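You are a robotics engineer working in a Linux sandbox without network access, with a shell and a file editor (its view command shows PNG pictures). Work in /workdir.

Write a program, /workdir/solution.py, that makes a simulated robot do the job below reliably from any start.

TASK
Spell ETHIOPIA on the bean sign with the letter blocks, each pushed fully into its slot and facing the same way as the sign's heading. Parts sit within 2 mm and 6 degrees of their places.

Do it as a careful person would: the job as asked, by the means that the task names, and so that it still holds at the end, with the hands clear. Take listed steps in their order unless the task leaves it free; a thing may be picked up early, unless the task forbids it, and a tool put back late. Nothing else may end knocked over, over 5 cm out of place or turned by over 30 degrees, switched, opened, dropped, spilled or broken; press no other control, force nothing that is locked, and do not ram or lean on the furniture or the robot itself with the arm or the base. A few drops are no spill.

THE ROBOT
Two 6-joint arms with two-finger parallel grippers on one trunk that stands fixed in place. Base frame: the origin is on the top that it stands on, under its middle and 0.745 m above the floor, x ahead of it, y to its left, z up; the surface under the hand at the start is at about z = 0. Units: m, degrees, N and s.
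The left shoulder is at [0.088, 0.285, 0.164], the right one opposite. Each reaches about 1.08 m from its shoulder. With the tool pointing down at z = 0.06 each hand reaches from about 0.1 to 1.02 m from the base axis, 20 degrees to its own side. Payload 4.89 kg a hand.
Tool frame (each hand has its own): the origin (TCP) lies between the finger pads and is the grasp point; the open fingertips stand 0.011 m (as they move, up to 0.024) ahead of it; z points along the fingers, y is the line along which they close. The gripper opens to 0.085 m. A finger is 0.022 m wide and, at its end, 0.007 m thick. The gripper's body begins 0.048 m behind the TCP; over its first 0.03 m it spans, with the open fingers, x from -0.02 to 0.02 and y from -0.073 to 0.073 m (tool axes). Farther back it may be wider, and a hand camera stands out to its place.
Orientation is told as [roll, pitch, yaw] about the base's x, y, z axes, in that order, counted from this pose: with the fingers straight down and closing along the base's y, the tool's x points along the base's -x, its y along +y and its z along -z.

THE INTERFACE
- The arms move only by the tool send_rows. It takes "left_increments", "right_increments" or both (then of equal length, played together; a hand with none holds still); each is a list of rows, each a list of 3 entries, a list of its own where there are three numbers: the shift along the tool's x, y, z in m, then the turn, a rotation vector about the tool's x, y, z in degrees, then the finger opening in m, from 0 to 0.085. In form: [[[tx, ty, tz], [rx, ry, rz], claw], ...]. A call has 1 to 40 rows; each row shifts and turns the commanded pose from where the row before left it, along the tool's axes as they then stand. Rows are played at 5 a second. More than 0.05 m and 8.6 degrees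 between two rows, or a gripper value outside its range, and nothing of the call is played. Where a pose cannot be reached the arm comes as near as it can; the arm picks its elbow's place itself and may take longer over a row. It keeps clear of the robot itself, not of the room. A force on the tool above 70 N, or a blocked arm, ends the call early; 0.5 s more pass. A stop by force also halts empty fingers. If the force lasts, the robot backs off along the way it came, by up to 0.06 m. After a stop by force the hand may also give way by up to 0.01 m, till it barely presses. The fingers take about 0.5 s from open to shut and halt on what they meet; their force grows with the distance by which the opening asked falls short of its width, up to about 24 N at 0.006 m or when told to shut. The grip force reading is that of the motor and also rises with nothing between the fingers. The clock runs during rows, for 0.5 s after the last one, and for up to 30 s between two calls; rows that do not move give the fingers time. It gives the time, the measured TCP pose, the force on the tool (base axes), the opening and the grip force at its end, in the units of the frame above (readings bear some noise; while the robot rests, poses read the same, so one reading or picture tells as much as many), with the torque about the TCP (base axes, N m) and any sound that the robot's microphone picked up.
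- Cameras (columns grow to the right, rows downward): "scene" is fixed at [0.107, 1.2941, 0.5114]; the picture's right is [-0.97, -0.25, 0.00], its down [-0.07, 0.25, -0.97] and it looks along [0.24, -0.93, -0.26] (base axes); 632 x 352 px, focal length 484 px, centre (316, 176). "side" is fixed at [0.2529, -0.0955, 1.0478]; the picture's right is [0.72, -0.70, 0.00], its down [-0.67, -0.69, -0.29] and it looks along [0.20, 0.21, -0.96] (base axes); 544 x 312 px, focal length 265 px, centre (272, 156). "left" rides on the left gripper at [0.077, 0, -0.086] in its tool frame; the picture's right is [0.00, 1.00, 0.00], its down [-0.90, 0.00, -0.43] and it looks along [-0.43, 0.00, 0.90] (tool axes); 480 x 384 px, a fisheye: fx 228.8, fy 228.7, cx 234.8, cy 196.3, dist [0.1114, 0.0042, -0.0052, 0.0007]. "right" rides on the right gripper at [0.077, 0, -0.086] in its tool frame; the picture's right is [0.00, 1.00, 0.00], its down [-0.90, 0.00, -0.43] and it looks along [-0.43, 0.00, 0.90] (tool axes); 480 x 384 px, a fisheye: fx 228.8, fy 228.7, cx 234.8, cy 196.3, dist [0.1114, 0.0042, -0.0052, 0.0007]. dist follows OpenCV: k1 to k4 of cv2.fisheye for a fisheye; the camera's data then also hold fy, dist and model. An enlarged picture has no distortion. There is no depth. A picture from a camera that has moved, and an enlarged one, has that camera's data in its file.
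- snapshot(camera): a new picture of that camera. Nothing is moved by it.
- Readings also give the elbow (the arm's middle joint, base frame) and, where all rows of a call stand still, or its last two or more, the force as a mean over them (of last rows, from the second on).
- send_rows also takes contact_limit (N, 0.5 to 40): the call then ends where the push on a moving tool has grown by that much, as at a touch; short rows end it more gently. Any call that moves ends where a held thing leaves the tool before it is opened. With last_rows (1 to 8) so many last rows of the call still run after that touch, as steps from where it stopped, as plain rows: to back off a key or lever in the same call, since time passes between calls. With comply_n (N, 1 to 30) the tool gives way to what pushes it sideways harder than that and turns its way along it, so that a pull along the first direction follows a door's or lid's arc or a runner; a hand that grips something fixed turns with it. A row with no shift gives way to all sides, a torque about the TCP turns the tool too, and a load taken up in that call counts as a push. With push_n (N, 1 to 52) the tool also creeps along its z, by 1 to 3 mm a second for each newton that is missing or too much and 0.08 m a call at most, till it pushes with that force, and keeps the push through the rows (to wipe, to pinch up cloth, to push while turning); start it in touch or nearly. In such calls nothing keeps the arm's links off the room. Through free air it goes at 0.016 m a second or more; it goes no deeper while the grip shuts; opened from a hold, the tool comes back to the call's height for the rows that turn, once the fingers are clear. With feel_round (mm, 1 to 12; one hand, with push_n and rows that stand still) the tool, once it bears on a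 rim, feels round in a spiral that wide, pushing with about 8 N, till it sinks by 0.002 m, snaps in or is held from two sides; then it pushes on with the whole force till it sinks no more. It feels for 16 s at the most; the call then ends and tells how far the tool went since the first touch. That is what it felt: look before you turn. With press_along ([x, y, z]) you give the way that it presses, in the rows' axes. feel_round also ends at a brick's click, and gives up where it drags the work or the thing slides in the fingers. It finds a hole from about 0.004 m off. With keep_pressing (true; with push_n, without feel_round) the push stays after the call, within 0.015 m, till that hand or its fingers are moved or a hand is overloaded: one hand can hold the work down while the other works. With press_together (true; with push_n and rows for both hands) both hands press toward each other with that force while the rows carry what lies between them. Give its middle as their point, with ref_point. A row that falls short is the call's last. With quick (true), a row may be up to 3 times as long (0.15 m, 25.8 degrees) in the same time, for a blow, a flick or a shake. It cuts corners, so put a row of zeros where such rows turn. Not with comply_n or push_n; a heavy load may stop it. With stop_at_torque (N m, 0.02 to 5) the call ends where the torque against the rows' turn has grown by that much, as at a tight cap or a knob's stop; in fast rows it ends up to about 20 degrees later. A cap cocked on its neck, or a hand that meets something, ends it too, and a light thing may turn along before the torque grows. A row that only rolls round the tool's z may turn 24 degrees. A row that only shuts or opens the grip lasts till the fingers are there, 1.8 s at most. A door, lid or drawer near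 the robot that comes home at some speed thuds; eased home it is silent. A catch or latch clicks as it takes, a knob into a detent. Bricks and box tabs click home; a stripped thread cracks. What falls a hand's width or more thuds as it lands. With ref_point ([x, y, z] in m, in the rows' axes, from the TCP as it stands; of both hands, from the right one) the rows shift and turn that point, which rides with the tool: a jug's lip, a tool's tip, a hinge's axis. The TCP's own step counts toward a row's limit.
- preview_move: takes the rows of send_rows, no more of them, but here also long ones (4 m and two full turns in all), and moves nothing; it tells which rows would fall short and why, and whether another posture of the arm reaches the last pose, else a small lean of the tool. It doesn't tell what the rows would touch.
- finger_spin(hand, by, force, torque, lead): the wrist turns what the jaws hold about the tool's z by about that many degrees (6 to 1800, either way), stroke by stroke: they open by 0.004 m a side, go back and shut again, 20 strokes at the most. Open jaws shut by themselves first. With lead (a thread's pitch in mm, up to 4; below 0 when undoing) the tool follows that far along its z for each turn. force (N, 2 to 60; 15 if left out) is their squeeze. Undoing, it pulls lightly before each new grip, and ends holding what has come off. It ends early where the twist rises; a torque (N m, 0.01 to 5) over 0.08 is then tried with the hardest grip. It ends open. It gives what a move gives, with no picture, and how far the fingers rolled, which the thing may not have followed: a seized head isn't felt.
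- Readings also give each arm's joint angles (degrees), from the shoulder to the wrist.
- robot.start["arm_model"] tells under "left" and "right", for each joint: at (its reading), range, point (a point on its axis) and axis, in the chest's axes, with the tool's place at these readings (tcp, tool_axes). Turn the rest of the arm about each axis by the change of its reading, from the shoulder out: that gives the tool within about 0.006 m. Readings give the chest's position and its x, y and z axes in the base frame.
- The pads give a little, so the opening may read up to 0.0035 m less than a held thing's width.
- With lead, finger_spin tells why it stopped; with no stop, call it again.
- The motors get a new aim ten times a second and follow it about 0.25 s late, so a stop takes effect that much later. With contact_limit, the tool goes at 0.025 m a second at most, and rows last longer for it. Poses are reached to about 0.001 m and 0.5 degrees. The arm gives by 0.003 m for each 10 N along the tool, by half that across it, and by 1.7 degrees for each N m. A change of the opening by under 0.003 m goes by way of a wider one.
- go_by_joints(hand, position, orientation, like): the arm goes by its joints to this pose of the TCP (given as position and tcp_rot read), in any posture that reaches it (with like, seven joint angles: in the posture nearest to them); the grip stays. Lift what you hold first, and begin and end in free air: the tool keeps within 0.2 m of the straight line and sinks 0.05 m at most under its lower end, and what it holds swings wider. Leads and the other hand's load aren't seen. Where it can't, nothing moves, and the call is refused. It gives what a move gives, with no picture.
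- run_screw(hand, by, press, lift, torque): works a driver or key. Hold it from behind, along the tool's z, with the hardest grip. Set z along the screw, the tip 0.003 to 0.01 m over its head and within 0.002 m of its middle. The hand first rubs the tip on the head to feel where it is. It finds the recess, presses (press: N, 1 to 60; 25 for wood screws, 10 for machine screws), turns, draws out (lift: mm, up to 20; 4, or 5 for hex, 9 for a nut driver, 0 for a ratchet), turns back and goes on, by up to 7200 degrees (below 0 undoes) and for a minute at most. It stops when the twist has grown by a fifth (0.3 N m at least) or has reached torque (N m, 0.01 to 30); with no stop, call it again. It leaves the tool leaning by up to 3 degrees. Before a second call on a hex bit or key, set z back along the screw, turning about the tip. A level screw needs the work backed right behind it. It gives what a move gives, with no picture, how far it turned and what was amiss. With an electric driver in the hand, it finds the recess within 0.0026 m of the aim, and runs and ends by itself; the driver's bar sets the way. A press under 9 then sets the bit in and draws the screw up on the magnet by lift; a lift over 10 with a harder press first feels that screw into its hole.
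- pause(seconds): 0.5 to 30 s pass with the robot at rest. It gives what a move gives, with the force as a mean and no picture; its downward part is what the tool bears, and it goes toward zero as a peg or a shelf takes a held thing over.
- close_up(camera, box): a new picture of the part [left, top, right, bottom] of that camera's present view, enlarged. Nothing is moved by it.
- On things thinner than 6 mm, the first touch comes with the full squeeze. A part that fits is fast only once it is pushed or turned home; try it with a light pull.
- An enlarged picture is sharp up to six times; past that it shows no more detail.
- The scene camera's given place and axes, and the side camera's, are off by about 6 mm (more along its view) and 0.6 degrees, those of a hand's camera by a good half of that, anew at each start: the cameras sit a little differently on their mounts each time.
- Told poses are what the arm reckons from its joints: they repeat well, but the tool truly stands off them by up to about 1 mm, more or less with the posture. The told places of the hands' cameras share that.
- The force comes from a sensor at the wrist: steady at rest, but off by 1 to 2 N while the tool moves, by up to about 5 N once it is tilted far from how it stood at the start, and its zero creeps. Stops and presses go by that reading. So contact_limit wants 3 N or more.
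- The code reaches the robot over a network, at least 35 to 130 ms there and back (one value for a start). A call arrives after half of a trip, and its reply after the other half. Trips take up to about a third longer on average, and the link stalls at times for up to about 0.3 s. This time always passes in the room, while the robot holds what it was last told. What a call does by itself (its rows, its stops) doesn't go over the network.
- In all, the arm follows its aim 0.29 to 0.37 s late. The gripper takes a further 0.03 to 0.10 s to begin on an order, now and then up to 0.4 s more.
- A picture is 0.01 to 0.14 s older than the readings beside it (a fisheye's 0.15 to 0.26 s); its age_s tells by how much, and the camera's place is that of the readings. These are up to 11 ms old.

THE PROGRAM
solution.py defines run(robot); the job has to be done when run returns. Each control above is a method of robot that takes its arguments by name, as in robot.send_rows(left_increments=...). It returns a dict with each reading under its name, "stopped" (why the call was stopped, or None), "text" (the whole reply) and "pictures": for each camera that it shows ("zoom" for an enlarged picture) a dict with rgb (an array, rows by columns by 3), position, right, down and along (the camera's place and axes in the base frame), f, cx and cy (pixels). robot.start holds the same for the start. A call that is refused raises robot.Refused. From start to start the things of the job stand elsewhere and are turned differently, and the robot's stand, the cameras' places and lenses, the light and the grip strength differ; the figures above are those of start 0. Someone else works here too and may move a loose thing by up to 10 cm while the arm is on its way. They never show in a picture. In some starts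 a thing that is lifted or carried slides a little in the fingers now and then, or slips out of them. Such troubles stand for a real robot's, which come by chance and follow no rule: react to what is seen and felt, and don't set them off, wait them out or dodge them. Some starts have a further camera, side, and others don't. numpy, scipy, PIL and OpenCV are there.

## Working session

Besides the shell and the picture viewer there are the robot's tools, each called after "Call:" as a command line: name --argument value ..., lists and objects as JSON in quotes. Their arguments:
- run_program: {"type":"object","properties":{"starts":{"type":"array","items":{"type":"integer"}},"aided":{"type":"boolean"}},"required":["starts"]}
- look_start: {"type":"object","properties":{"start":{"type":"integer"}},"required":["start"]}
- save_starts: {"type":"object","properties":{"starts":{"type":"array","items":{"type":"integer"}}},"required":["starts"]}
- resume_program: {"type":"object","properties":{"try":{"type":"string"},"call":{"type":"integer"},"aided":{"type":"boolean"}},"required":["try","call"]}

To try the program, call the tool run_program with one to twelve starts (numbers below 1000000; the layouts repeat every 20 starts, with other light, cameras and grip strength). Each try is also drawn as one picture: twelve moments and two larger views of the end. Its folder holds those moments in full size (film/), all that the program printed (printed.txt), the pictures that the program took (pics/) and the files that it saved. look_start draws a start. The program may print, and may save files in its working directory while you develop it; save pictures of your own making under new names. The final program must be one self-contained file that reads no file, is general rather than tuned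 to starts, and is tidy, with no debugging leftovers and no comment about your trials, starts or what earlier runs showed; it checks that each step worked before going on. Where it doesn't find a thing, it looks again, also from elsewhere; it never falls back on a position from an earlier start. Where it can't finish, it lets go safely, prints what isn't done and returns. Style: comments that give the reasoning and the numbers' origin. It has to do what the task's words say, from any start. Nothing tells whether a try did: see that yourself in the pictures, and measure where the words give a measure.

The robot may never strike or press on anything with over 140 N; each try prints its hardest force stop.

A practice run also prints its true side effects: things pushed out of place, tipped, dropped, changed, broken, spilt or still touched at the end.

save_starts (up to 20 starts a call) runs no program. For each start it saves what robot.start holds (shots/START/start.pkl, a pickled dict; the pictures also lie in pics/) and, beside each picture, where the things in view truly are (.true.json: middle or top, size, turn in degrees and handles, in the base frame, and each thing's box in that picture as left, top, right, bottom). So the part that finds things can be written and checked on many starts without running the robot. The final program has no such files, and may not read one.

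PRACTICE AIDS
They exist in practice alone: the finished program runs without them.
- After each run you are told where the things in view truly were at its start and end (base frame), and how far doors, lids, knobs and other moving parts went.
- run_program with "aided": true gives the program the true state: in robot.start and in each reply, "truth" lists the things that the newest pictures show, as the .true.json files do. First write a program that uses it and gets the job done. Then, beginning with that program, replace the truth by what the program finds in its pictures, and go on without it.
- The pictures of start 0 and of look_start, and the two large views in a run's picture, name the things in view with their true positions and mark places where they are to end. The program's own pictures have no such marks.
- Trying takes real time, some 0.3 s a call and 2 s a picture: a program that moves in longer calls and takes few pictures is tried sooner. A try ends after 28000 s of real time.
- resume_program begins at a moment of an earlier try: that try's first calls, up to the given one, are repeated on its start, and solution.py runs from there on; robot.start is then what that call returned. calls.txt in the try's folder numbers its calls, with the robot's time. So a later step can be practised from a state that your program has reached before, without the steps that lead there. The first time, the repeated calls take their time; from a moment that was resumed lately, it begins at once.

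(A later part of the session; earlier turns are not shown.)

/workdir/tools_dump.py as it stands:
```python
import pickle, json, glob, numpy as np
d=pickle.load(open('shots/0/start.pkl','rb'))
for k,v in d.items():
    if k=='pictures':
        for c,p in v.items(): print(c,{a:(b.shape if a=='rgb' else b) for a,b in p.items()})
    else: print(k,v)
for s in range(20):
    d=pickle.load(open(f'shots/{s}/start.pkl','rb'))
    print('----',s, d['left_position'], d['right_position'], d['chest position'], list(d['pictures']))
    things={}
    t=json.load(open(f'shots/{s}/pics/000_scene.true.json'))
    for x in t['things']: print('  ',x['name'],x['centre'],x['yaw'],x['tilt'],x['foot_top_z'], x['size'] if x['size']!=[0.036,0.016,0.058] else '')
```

View /tmp/a.png

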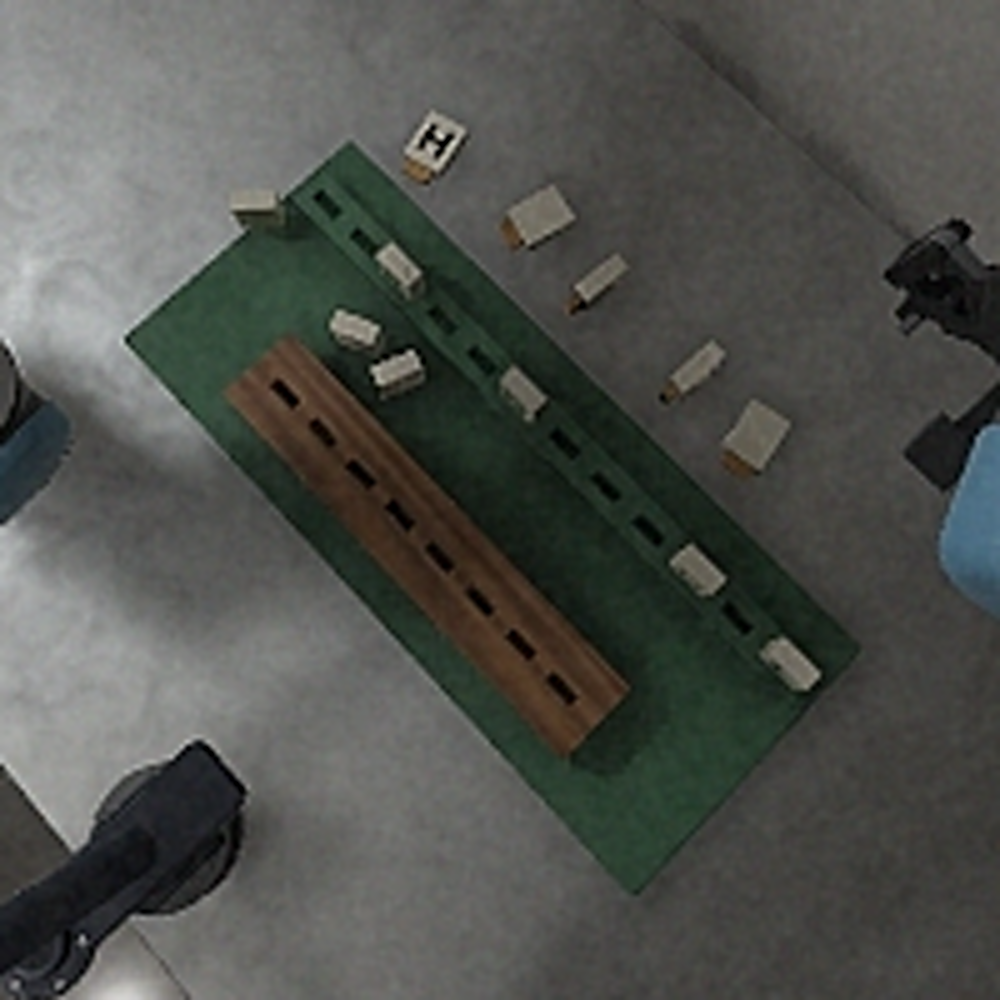

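View /tmp/b.png

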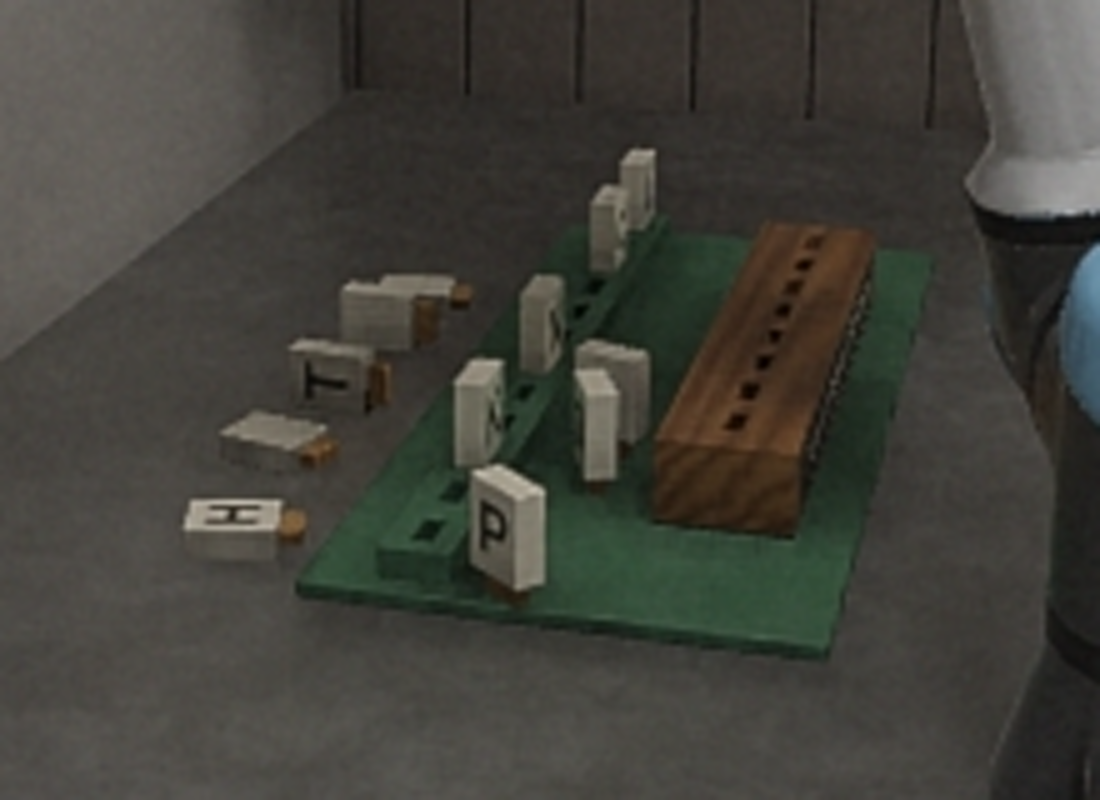

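```bash
cd /workdir; python3 -c "
import cv2,numpy as np
for c in ['scene','side','right']:
    ims=[cv2.imread(f'shots/{s}/pics/000_{c}.png') for s in range(20)]
    for s,i in enumerate(ims): cv2.putText(i,str(s),(5,20),0,0.7,(0,255,255),2)
    m=np.vstack([np.hstack(ims[i*4:i*4+4]) for i in range(5)])
    cv2.imwrite(f'/tmp/m_{c}.png',cv2.resize(m,None,fx=0.8,fy=0.8,interpolation=cv2.INTER_AREA))
"
```

```text
(no output)
```

View /tmp/m_scene.png

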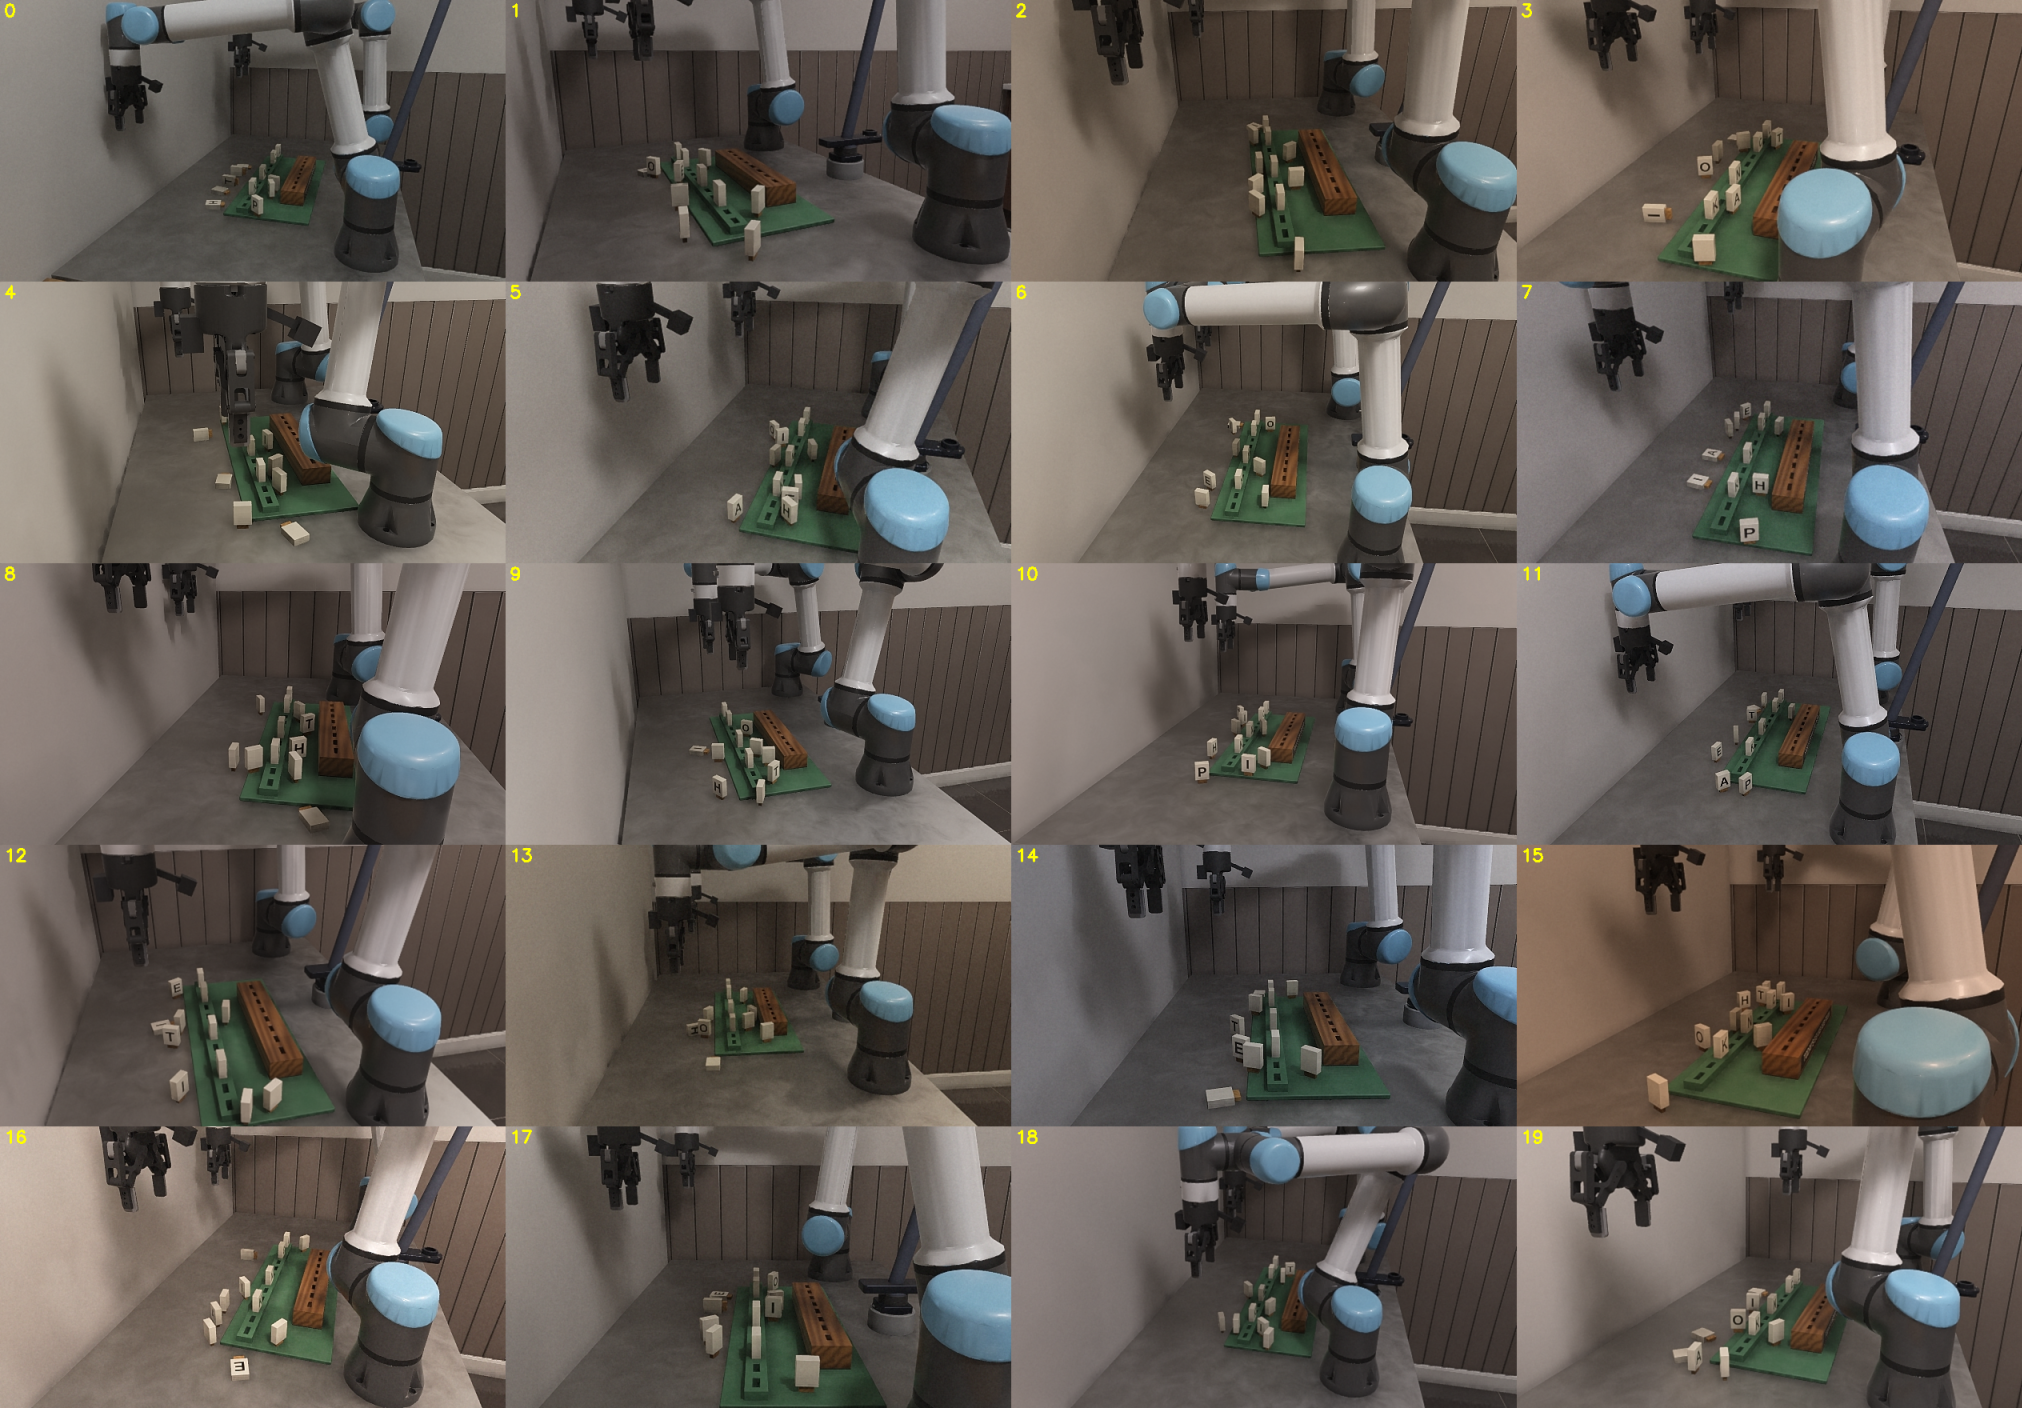

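View /tmp/m_side.png

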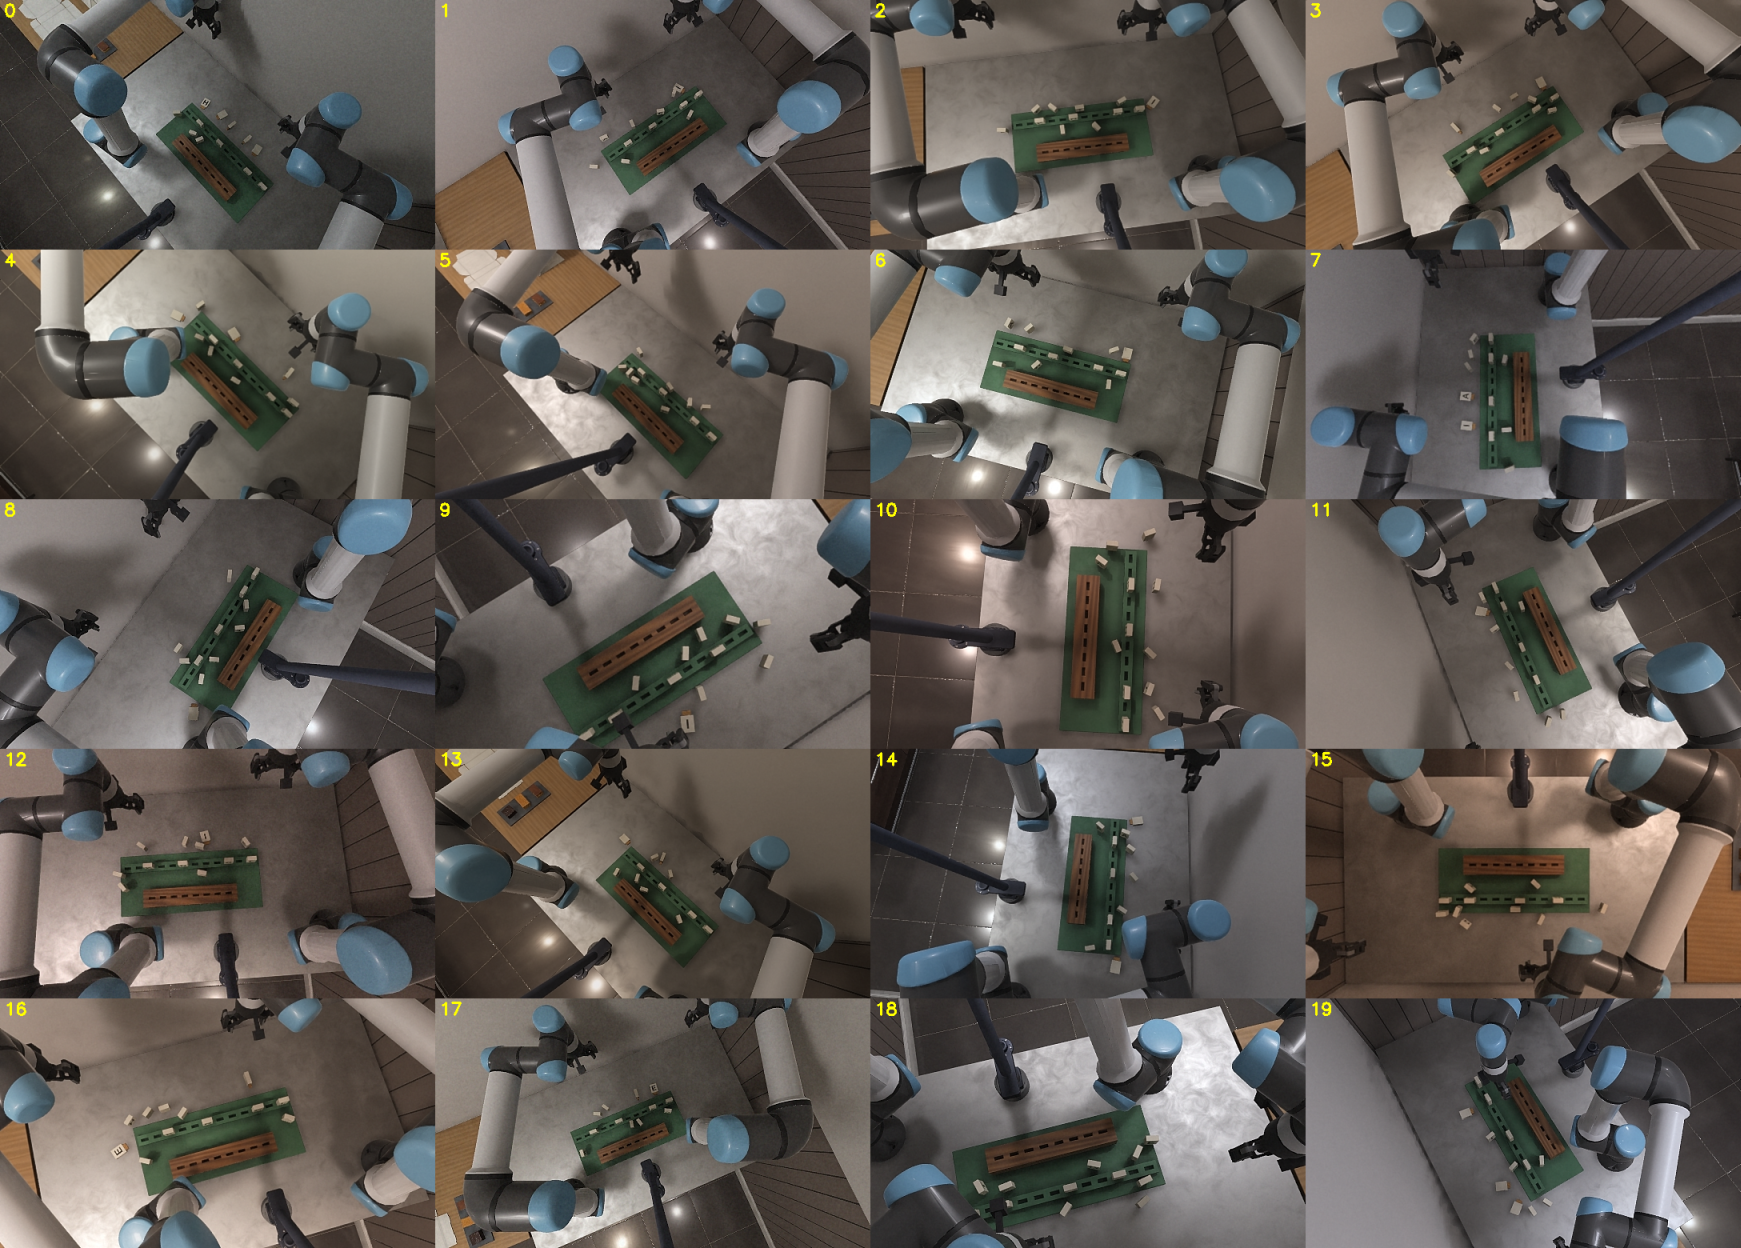

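Call:
look_start --start 4

```text
t: 0.0
left_position: [0.4085, 0.6065, 0.3246]
left_tcp_rot: [0.0, 0.0, 0.1]
left_ft_force: [0.0, 0.0, 0.0]
left_wrist_torque: [0.0, 0.0, 0.0]
left_gripper_width: 0.0851
left_grasp_force: 0.0
left_joint angles: [-48.0, -16.4, 0.0, 107.1, 90.7, 90.0, -47.9]
left_elbow: [-0.0151, 0.326, 0.5721]
right_position: [0.4747, 0.0076, 0.2976]
right_tcp_rot: [0.0, 0.0, 0.0]
right_ft_force: [0.0, 0.0, 0.0]
right_wrist_torque: [0.0, 0.0, 0.0]
right_gripper_width: 0.0851
right_grasp_force: 0.1
right_joint angles: [32.9, 12.3, 0.0, 83.5, 95.8, 90.0, 32.9]
right_elbow: [0.132, -0.365, 0.579]
chest position: [0.0, 0.0002, 0.1641]
chest axes: [[1.0, 0.0, 0.0], [0.0, 1.0, 0.0], [0.0, 0.0, 1.0]]
pictures: runs/002_start4/pics/000_scene.png, runs/002_start4/pics/000_right.png, runs/002_start4/pics/000_left.png, runs/002_start4/pics/000_side.png
```

```bash
mkdir -p /workdir/dev; cd /workdir; mv tools_dump.py dev/; cat > dev/base.py <<'E'
import time, pickle
import numpy as np, cv2
from scipy.spatial.transform import Rotation as Rot
DOWN=np.diag([-1.,1.,-1.])
def R_of(rpy): return Rot.from_euler('xyz',rpy,degrees=True).as_matrix()@DOWN
def rpy_of(R): return Rot.from_matrix(R@DOWN.T).as_euler('xyz',degrees=True)
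class Bot:
    def __init__(s,robot):
        s.r=robot; s.last=robot.start; s.grip={'left':0.085,'right':0.085}; s.log=[]
    def pose(s,h): return np.array(s.last[h+'_position']),R_of(s.last[h+'_tcp_rot'])
    def rows(s,h,p,R,step=0.04,turn=8):
        p0,R0=s.pose(h); rv=Rot.from_matrix(R0.T@R).as_rotvec()
        n=int(max(1,np.ceil(np.linalg.norm(p-p0)/step),np.ceil(np.degrees(np.linalg.norm(rv))/turn)))
        out=[];Rc=R0
        for i in range(n):
            out.append([(Rc.T@(p-p0)/n).tolist(),np.degrees(rv/n).tolist(),s.grip[h]]); Rc=Rc@Rot.from_rotvec(rv/n).as_matrix()
        return out
    def go(s,h,p,R,step=0.04,**k):
        t=time.time(); rows=s.rows(h,np.array(p,float),R,step)
        s.last=s.r.send_rows(**{h+'_increments':rows},**k)
        pp,RR=s.pose(h)
        print('go',h,np.round(p,4),'err mm',np.round((pp-p)*1000,1),'deg',np.round(np.degrees(Rot.from_matrix(RR.T@R).magnitude()),2),'t',s.last['t'],'real',round(time.time()-t,2),s.last['stopped'],list(s.last.get('pictures',{})),s.last[h+'_joint angles'],s.last[h+'_ft_force'])
        return s.last
    def snap(s,c):
        t=time.time(); r=s.r.snapshot(camera=c); print('snap',round(time.time()-t,2),list(r.keys()) if not s.log else '',list(r['pictures'])); s.log.append((c,r['pictures'][c],s.last)); return r['pictures'][c]
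    def zoom(s,c,box):
        t=time.time(); r=s.r.close_up(camera=c,box=[int(b) for b in box]); p=r['pictures']['zoom']; print('zoom',round(time.time()-t,2),box,{a:(b.shape if a=='rgb' else b) for a,b in p.items()}); s.log.append((c+'z',p,s.last)); return p
E
cat dev/base.py > solution.py; cat >> solution.py <<'E'
def run(robot):
    b=Bot(robot)
    print([x for x in dir(robot) if not x.startswith('_')])
    print(robot.start.get('truth'))
    r=b.go('right',[0.40,-0.05,0.25],R_of([0,0,0])); print(r['text'])
    b.snap('right')
    b.go('right',[0.27,0.02,0.16],R_of([0,0,0]))
    b.snap('right')
    b.zoom('right',[200,120,280,184])
    b.zoom('right',[120,60,360,252])
    b.zoom('right',[0,0,120,120])
    b.go('right',[0.22,0.02,0.16],R_of([0,-10,0]))
    b.snap('right')
    b.zoom('right',[120,60,360,252])
    b.go('right',[0.275,0.0,0.14],R_of([0,0,90]))
    b.snap('right')
    b.zoom('right',[200,120,280,184])
    r=robot.close_up(camera='scene',box=[200,0,440,300]); print(r['text'])
    r=robot.preview_move(right_increments=[[[0,0,-0.1],[0,0,0],0.085],[[0,0,0],[0,0,170],0.085],[[0,0,0],[0,0,170],0.085]]); print(r)
    r=robot.go_by_joints(hand='right',position=[0.35,-0.1,0.3],orientation=[90,0,0]); print(r['text'])
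    b.snap('scene'); b.snap('side')
    pickle.dump(b.log,open('log.pkl','wb'))
E
```

```text
(no output)
```

Call:
run_program --starts '[0]' --aided true

```text
start 0: the program ran to its end; ended at 11 s after 18 calls; force stops 0; side effects: none; picture: runs/003_start0/film.png
truly, at the start (base frame, m): letter e block middle [0.517, -0.028, 0.018], turned 50.0 degrees; letter t block middle [0.514, 0.076, 0.018], turned -25.0 degrees; letter h block middle [0.504, 0.26, 0.008], turned -75.0 degrees; letter i block middle [0.348, 0.128, 0.041], turned 161.0 degrees; letter o block middle [0.347, 0.174, 0.041], turned 112.0 degrees; letter p block middle [0.359, 0.307, 0.041], turned 140.0 degrees; letter i block middle [0.515, -0.098, 0.008], turned 101.0 degrees; letter a block middle [0.522, 0.154, 0.008], turned 77.0 degrees; letter c block middle [0.405, -0.136, 0.045], turned -90.0 degrees; letter l block middle [0.405, -0.228, 0.045], turned -90.0 degrees; letter n block middle [0.405, 0.048, 0.045], turned -90.0 degrees; letter k block middle [0.405, 0.186, 0.045], turned -90.0 degrees
truly, at the end (base frame, m): letter e block middle [0.517, -0.028, 0.018], turned 50.0 degrees; letter t block middle [0.514, 0.076, 0.018], turned -25.0 degrees; letter h block middle [0.504, 0.26, 0.008], turned -75.0 degrees; letter i block middle [0.348, 0.128, 0.041], turned 161.0 degrees; letter o block middle [0.347, 0.174, 0.041], turned 112.0 degrees; letter p block middle [0.359, 0.307, 0.041], turned 140.0 degrees; letter i block middle [0.515, -0.098, 0.008], turned 101.0 degrees; letter a block middle [0.522, 0.154, 0.008], turned 77.0 degrees; letter c block middle [0.405, -0.136, 0.045], turned -90.0 degrees; letter l block middle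 [0.405, -0.228, 0.045], turned -90.0 degrees; letter n block middle [0.405, 0.048, 0.045], turned -90.0 degrees; bean sign middle [0.275, 0.025, 0.035], turned -90.0 degrees; green parts board middle [0.335, 0.025, 0.014], turned -90.0 degrees; letter k block middle [0.405, 0.186, 0.045], turned -90.0 degrees
ter h block', 'centre': [0.504, 0.26, 0.008], 'size': [0.036, 0.016, 0.058], 'yaw': -75.0, 'tilt': 90, 'foot_top_z': [0.0, 0.016]}, {'name': 'letter i block', 'centre': [0.348, 0.128, 0.041], 'size': [0.036, 0.016, 0.058], 'yaw': 161.0, 'tilt': 0, 'foot_top_z': [0.012, 0.07]}, {'name': 'letter o block', 'centre': [0.347, 0.174, 0.041], 'size': [0.036, 0.016, 0.058], 'yaw': 112.0, 'tilt': 0, 'foot_top_z': [0.012, 0.07]}, {'name': 'letter p block', 'centre': [0.359, 0.307, 0.041], 'size': [0.036, 0.016, 0.058], 'yaw': 140.0, 'tilt': 0, 'foot_top_z': [0.012, 0.07]}, {'name': 'letter i block', 'centre': [0.515, -0.098, 0.008], 'size': [0.036, 0.016, 0.058], 'yaw': 101.0, 'tilt': 90, 'foot_top_z': [0.0, 0.016]}, {'name': 'letter a block', 'centre': [0.522, 0.154, 0.008], 'size': [0.036, 0.016, 0.058], 'yaw': 77.0, 'tilt': 90, 'foot_top_z': [0.0, 0.016]}, {'name': 'bean sign', 'centre': [0.275, 0.025, 0.035], 'size': [0.37, 0.07, 0.045], 'yaw': -90.0, 'tilt': 0, 'foot_top_z': [0.012, 0.057]}, {'name': 'green parts board', 'centre': [0.335, 0.025, 0.014], 'size': [0.58, 0.25, 0.028], 'yaw': -90.0, 'tilt': 0, 'foot_top_z': [0.0, 0.028]}, {'name': 'letter n block', 'centre': [0.405, 0.048, 0.045], 'size': [0.036, 0.016, 0.058], 'yaw': -90.0, 'tilt': 0, 'foot_top_z': [0.016, 0.074]}, {'name': 'letter c block', 'centre': [0.405, -0.136, 0.045], 'size': [0.036, 0.016, 0.058], 'yaw': -90.0, 'tilt': 0, 'foot_top_z': [0.016, 0.074]}, {'name': 'letter k block', 'centre': [0.405, 0.186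, 0.045], 'size': [0.036, 0.016, 0.058], 'yaw': -90.0, 'tilt': 0, 'foot_top_z': [0.016, 0.074]}, {'name': 'letter l block', 'centre': [0.405, -0.228, 0.045], 'size': [0.036, 0.016, 0.058], 'yaw': -90.0, 'tilt': 0, 'foot_top_z': [0.016, 0.074]}], 'pictures': {}}
t: 11.1
left_position: [0.6807, 0.4109, 0.2887]
left_tcp_rot: [0.0, -0.1, 0.0]
left_ft_force: [-0.6, 0.1, -0.4]
left_wrist_torque: [0.0, -0.08, 0.01]
left_gripper_width: 0.0851
left_grasp_force: 0.1
left_joint angles: [-11.6, 15.8, 0.0, 80.4, 96.3, 90.0, -11.6]
left_elbow: [0.1748, 0.437, 0.5729]
right_position: [0.3503, -0.1002, 0.2996]
right_tcp_rot: [89.9, 0.1, 0.0]
right_ft_force: [-2.5, 2.1, 0.1]
right_wrist_torque: [0.05, -0.02, -0.26]
right_gripper_width: 0.0851
right_grasp_force: 0.0
right_joint angles: [-11.5, -10.8, 0.0, 128.4, 28.1, 11.4, -89.4]
right_elbow: [-0.017, -0.397, 0.581]
chest position: [0.0001, 0.0002, 0.164]
chest axes: [[1.0, 0.0, 0.0], [0.0, 1.0, 0.0], [0.0, 0.0, 1.0]]
snap 0.98  ['scene']
snap 0.55  ['side']
```

```bash
cd /workdir/runs/003_start0; ls . pics film; cat calls.txt; cut -c1-900 printed.txt | head -70
```

```text
.:
calls.txt
film
film.png
log.pkl
pics
printed.txt
solution.py

film:
00_0s.png
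01_0s.png
02_5s.png
03_5s.png
04_5s.png
05_11s.png
06_11s.png
07_11s.png
08_11s.png
09_11s.png
10_11s.png
11_11s.png

pics:
000_left.json
000_left.png
000_right.json
000_right.png
000_scene.json
000_scene.png
000_side.json
000_side.png
002_right.json
002_right.png
004_right.json
004_right.png
005_zoom.json
005_zoom.png
006_zoom.json
006_zoom.png
007_zoom.json
007_zoom.png
009_right.json
009_right.png
010_zoom.json
010_zoom.png
013_right.json
013_right.png
014_zoom.json
014_zoom.png
015_zoom.json
015_zoom.png
019_scene.json
019_scene.png
020_side.json
020_side.png
1 1.9 s send_rows
2 1.9 s snapshot
3 3.6 s send_rows
4 3.7 s snapshot
5 3.7 s close_up
6 3.8 s close_up
7 3.9 s close_up
8 4.9 s send_rows
9 5.0 s snapshot
10 5.1 s close_up
11 8.1 s send_rows
12 8.2 s snapshot
13 8.3 s close_up
14 8.3 s close_up
15 8.4 s preview_move
16 11.1 s go_by_joints
17 11.2 s snapshot
18 11.2 s snapshot
['Refused', 'start']
[{'name': 'letter e block', 'centre': [0.517, -0.028, 0.018], 'size': [0.036, 0.016, 0.058], 'yaw': 50.0, 'tilt': 90, 'foot_top_z': [0.0, 0.036]}, {'name': 'letter t block', 'centre': [0.514, 0.076, 0.018], 'size': [0.036, 0.016, 0.058], 'yaw': -25.0, 'tilt': 90, 'foot_top_z': [0.0, 0.036]}, {'name': 'letter h block', 'centre': [0.504, 0.26, 0.008], 'size': [0.036, 0.016, 0.058], 'yaw': -75.0, 'tilt': 90, 'foot_top_z': [0.0, 0.016]}, {'name': 'letter i block', 'centre': [0.348, 0.128, 0.041], 'size': [0.036, 0.016, 0.058], 'yaw': 161.0, 'tilt': 0, 'foot_top_z': [0.012, 0.07]}, {'name': 'letter o block', 'centre': [0.347, 0.174, 0.041], 'size': [0.036, 0.016, 0.058], 'yaw': 112.0, 'tilt': 0, 'foot_top_z': [0.012, 0.07]}, {'name': 'letter p block', 'centre': [0.359, 0.307, 0.041], 'size': [0.036, 0.016, 0.058], 'yaw': 140.0, 'tilt': 0, 'foot_top_z': [0.012, 0.07]}, {'name':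 'letter i block
go right [ 0.4  -0.05  0.25] err mm [-0.2  0.1 -0.2] deg 0.14 t 1.9 real 1.18 None [] [32.1, 0.7, 0.0, 103.7, 104.3, 90.2, 32.1] [0.0, 0.0, 0.5]
t: 1.9
left_position: [0.6806, 0.411, 0.2886]
left_tcp_rot: [0.0, -0.1, 0.0]
left_ft_force: [-0.4, -0.3, -0.3]
left_wrist_torque: [0.06, -0.04, 0.0]
left_gripper_width: 0.0851
left_grasp_force: 0.1
left_joint angles: [-11.6, 15.8, 0.0, 80.4, 96.3, 90.0, -11.6]
left_elbow: [0.1751, 0.4371, 0.5728]
right_position: [0.3998, -0.0499, 0.2498]
right_tcp_rot: [-0.1, -0.1, 0.0]
right_ft_force: [0.0, 0.0, 0.5]
right_wrist_torque: [0.01, 0.01, -0.01]
right_gripper_width: 0.0851
right_grasp_force: 0.0
right_joint angles: [32.1, 0.7, 0.0, 103.7, 104.3, 90.2, 32.1]
right_elbow: [0.06, -0.4109, 0.589]
right joints allow a turn about the tool's z of: [140.0, -200.0]
chest position: [0.0001, 0.0002, 0.164]
chest axes: [[1.0, 0.0, 0.0], [0.0, 1.0, 0.0], [0.0, 0.0, 1.0]]
snap 1.18 ['stopped', 'text', 'taken', 'truth', 'pictures'] ['right']
go right [0.27 0.02 0.16] err mm [-0.9  0.4  0.1] deg 0.14 t 3.6 real 1.16 None [] [48.7, 3.3, 0.0, 115.1, 118.3, 90.2, 48.7] [-0.3, -0.1, 0.0]
snap 1.1  ['right']
zoom 0.83 [200, 120, 280, 184] {'position': array([0.1928, 0.0208, 0.2465]), 'right': array([ 5.e-04,  1.e+00, -1.e-03]), 'down': array([ 0.9019, -0.    ,  0.4319]), 'along': array([ 0.4319, -0.0011, -0.9019]), 'f': 1328.2, 'cx': 207.9, 'cy': 504.8, 'age_s': 0.198, 'rgb': (480, 480, 3)}
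zoom 0.91 [120, 60, 360, 252] {'position': array([0.1929, 0.0207, 0.2465]), 'right': array([ 4.e-04,  1.e+00, -6.e-04]), 'down': array([ 9.020e-01, -1.000e-04,  4.317e-01]), 'along': array([ 4.317e-01, -7.000e-04, -9.020e-01]), 'f': 392.1, 'cx': 227.8, 'cy': 325.1, 'age_s': 0.191, 'rgb': (480, 480, 3)}
zoom 0.78 [0, 0, 120, 120] {'position': array([0.193 , 0.0207, 0.2466]), 'right': array([ 4.e-04,  1.e+00, -4.e-04]), 'down': array([ 9.021e-01, -2.000e-04,  4.315e-01]), 'along': array([ 4.315e-01, -5.000e-04, -9.021e-01]), 'f': 269.5, 'cx': 577.7, 'cy': 577.7, 'age_s': 0.184, 'rgb': (480, 480, 3)}
go right [0.22 0.02 0.16] err mm [ 0.6 -0.4  1.4] deg 0.42 t 4.9 real 0.94 None [] [57.6, -0.4, 0.0, 120.9, 125.9, 98.1, 57.2] [0.5, -0.5, -1.0]
snap 1.13  ['right']
zoom 0.79 [120, 60, 360, 252] {'position': array([0.1308, 0.0195, 0.2333]), 'right': array([-4.e-04,  1.e+00,  4.e-03]), 'down': array([ 0.8169, -0.0021,  0.5768]), 'along': array([ 0.5768,  0.0036, -0.8169]), 'f': 392.1, 'cx': 227.8, 'cy': 325.1, 'age_s': 0.193, 'rgb': (480, 480, 3)}
go right [0.275 0.    0.14 ] err mm [ 0.2 -0.3 -0.8] deg 0.22 t 8.1 real 1.98 None [] [46.4, 2.6, 0.0, 119.4, 122.1, 90.1, -43.5] [-0.4, 0.2, -0.1]
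snap 1.52  ['right']
zoom 0.68 [200, 120, 280, 184] {'position': array([ 0.2752, -0.0768,  0.2254]), 'right': array([-1.    ,  0.002 , -0.0042]), 'down': array([1.000e-04, 9.027e-01, 4.303e-01]), 'along': array([ 0.0046,  0.4303, -0.9027]), 'f': 1328.2, 'cx': 207.9, 'cy': 504.8, 'age_s': 0.178, 'rgb': (480, 480, 3)}
1.17 times; it has an f, cx and cy of its own
{'stopped': None, 'text': 'right hand would fall short: row 3 (row 3: joint 6 at its end (1 is at the shoulder); short by 0.002 m and 120.0 degrees; another posture of the arm reaches the last pose)', 'right hand would fall short': 'row 3 (row 3: joint 6 at its end (1 is at the shoulder); short by 0.002 m and 120.0 degrees; another posture of the arm reaches the last pose)', 'truth': [{'name': 'letter e block', 'centre': [0.517, -0.028, 0.018], 'size': [0.036, 0.016, 0.058], 'yaw': 50.0, 'tilt': 90, 'foot_top_z': [0.0, 0.036]}, {'name': 'letter t block', 'centre': [0.514, 0.076, 0.018], 'size': [0.036, 0.016, 0.058], 'yaw': -25.0, 'tilt': 90, 'foot_top_z': [0.0, 0.036]}, {'name': 'letter h block', 'centre': [0.504, 0.26, 0.008], 'size': [0.036, 0.016, 0.058], 'yaw': -75.0, 'tilt': 90, 'foot_top_z': [0.0, 0.016]}, {'name': 'letter i block', 'centre': [0.348, 0.128, 0.041], 'size': [0.036,
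t: 11.1
left_position: [0.6807, 0.4109, 0.2887]
left_tcp_rot: [0.0, -0.1, 0.0]
left_ft_force: [-0.6, 0.1, -0.4]
left_wrist_torque: [0.0, -0.08, 0.01]
left_gripper_width: 0.0851
left_grasp_force: 0.1
left_joint angles: [-11.6, 15.8, 0.0, 80.4, 96.3, 90.0, -11.6]
left_elbow: [0.1748, 0.437, 0.5729]
right_position: [0.3503, -0.1002, 0.2996]
right_tcp_rot: [89.9, 0.1, 0.0]
right_ft_force: [-2.5, 2.1, 0.1]
right_wrist_torque: [0.05, -0.02, -0.26]
right_gripper_width: 0.0851
right_grasp_force: 0.0
right_joint angles: [-11.5, -10.8, 0.0, 128.4, 28.1, 11.4, -89.4]
right_elbow: [-0.017, -0.397, 0.581]
chest position: [0.0001, 0.0002, 0.164]
chest axes: [[1.0, 0.0, 0.0], [0.0, 1.0, 0.0], [0.0, 0.0, 1.0]]
snap 0.98  ['scene']
snap 0.55  ['side']
```

View /workdir/runs/003_start0/film.png

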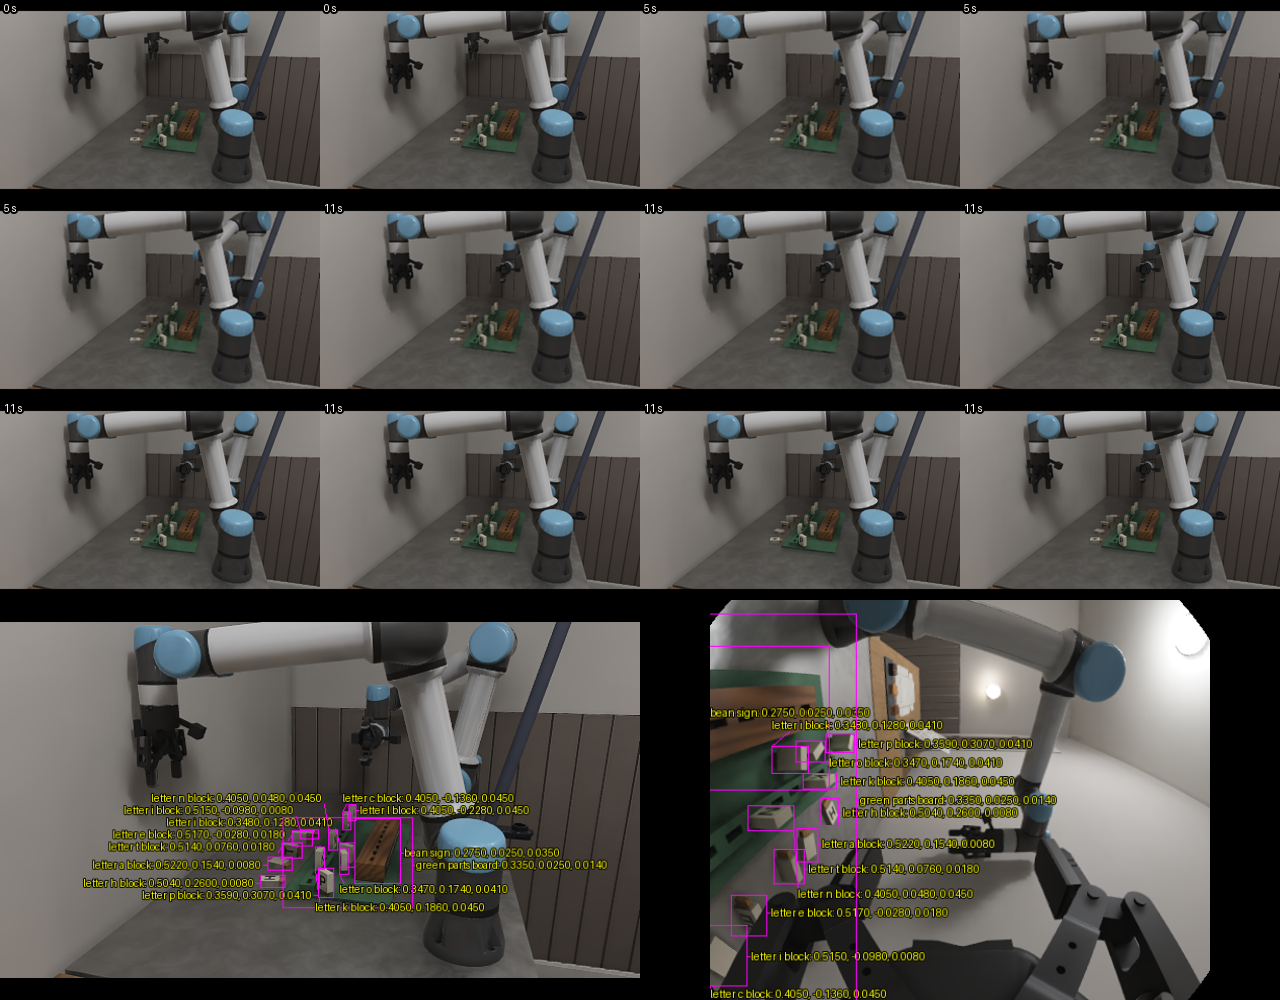

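```bash
cd /workdir; cat > dev/mont.py <<'E'
import sys,cv2,numpy as np,os
def mont(files,out,cols=4,cell=480):
    ims=[]
    for f in files:
        i=cv2.imread(f) if isinstance(f,str) else f
        s=cell/max(i.shape[:2]); 
        if abs(s-1)>1e-3: i=cv2.resize(i,None,fx=s,fy=s,interpolation=cv2.INTER_AREA if s<1 else cv2.INTER_CUBIC)
        c=np.zeros((cell,cell,3),np.uint8); c[:i.shape[0],:i.shape[1]]=i[:cell,:cell]
        if isinstance(f,str): cv2.putText(c,os.path.basename(f)[:-4],(5,15),0,0.5,(0,255,255),1)
        ims.append(c)
    while len(ims)%cols: ims.append(np.zeros_like(ims[0]))
    cv2.imwrite(out,np.vstack([np.hstack(ims[i:i+cols]) for i in range(0,len(ims),cols)]))
if __name__=='__main__': mont(sys.argv[4:],sys.argv[1],int(sys.argv[2]),int(sys.argv[3]))
E
cd runs/003_start0/pics; python3 /workdir/dev/mont.py /tmp/a.png 4 480 00[2-9]*.png 01*.png 020*.png
```

```text
(no output)
```

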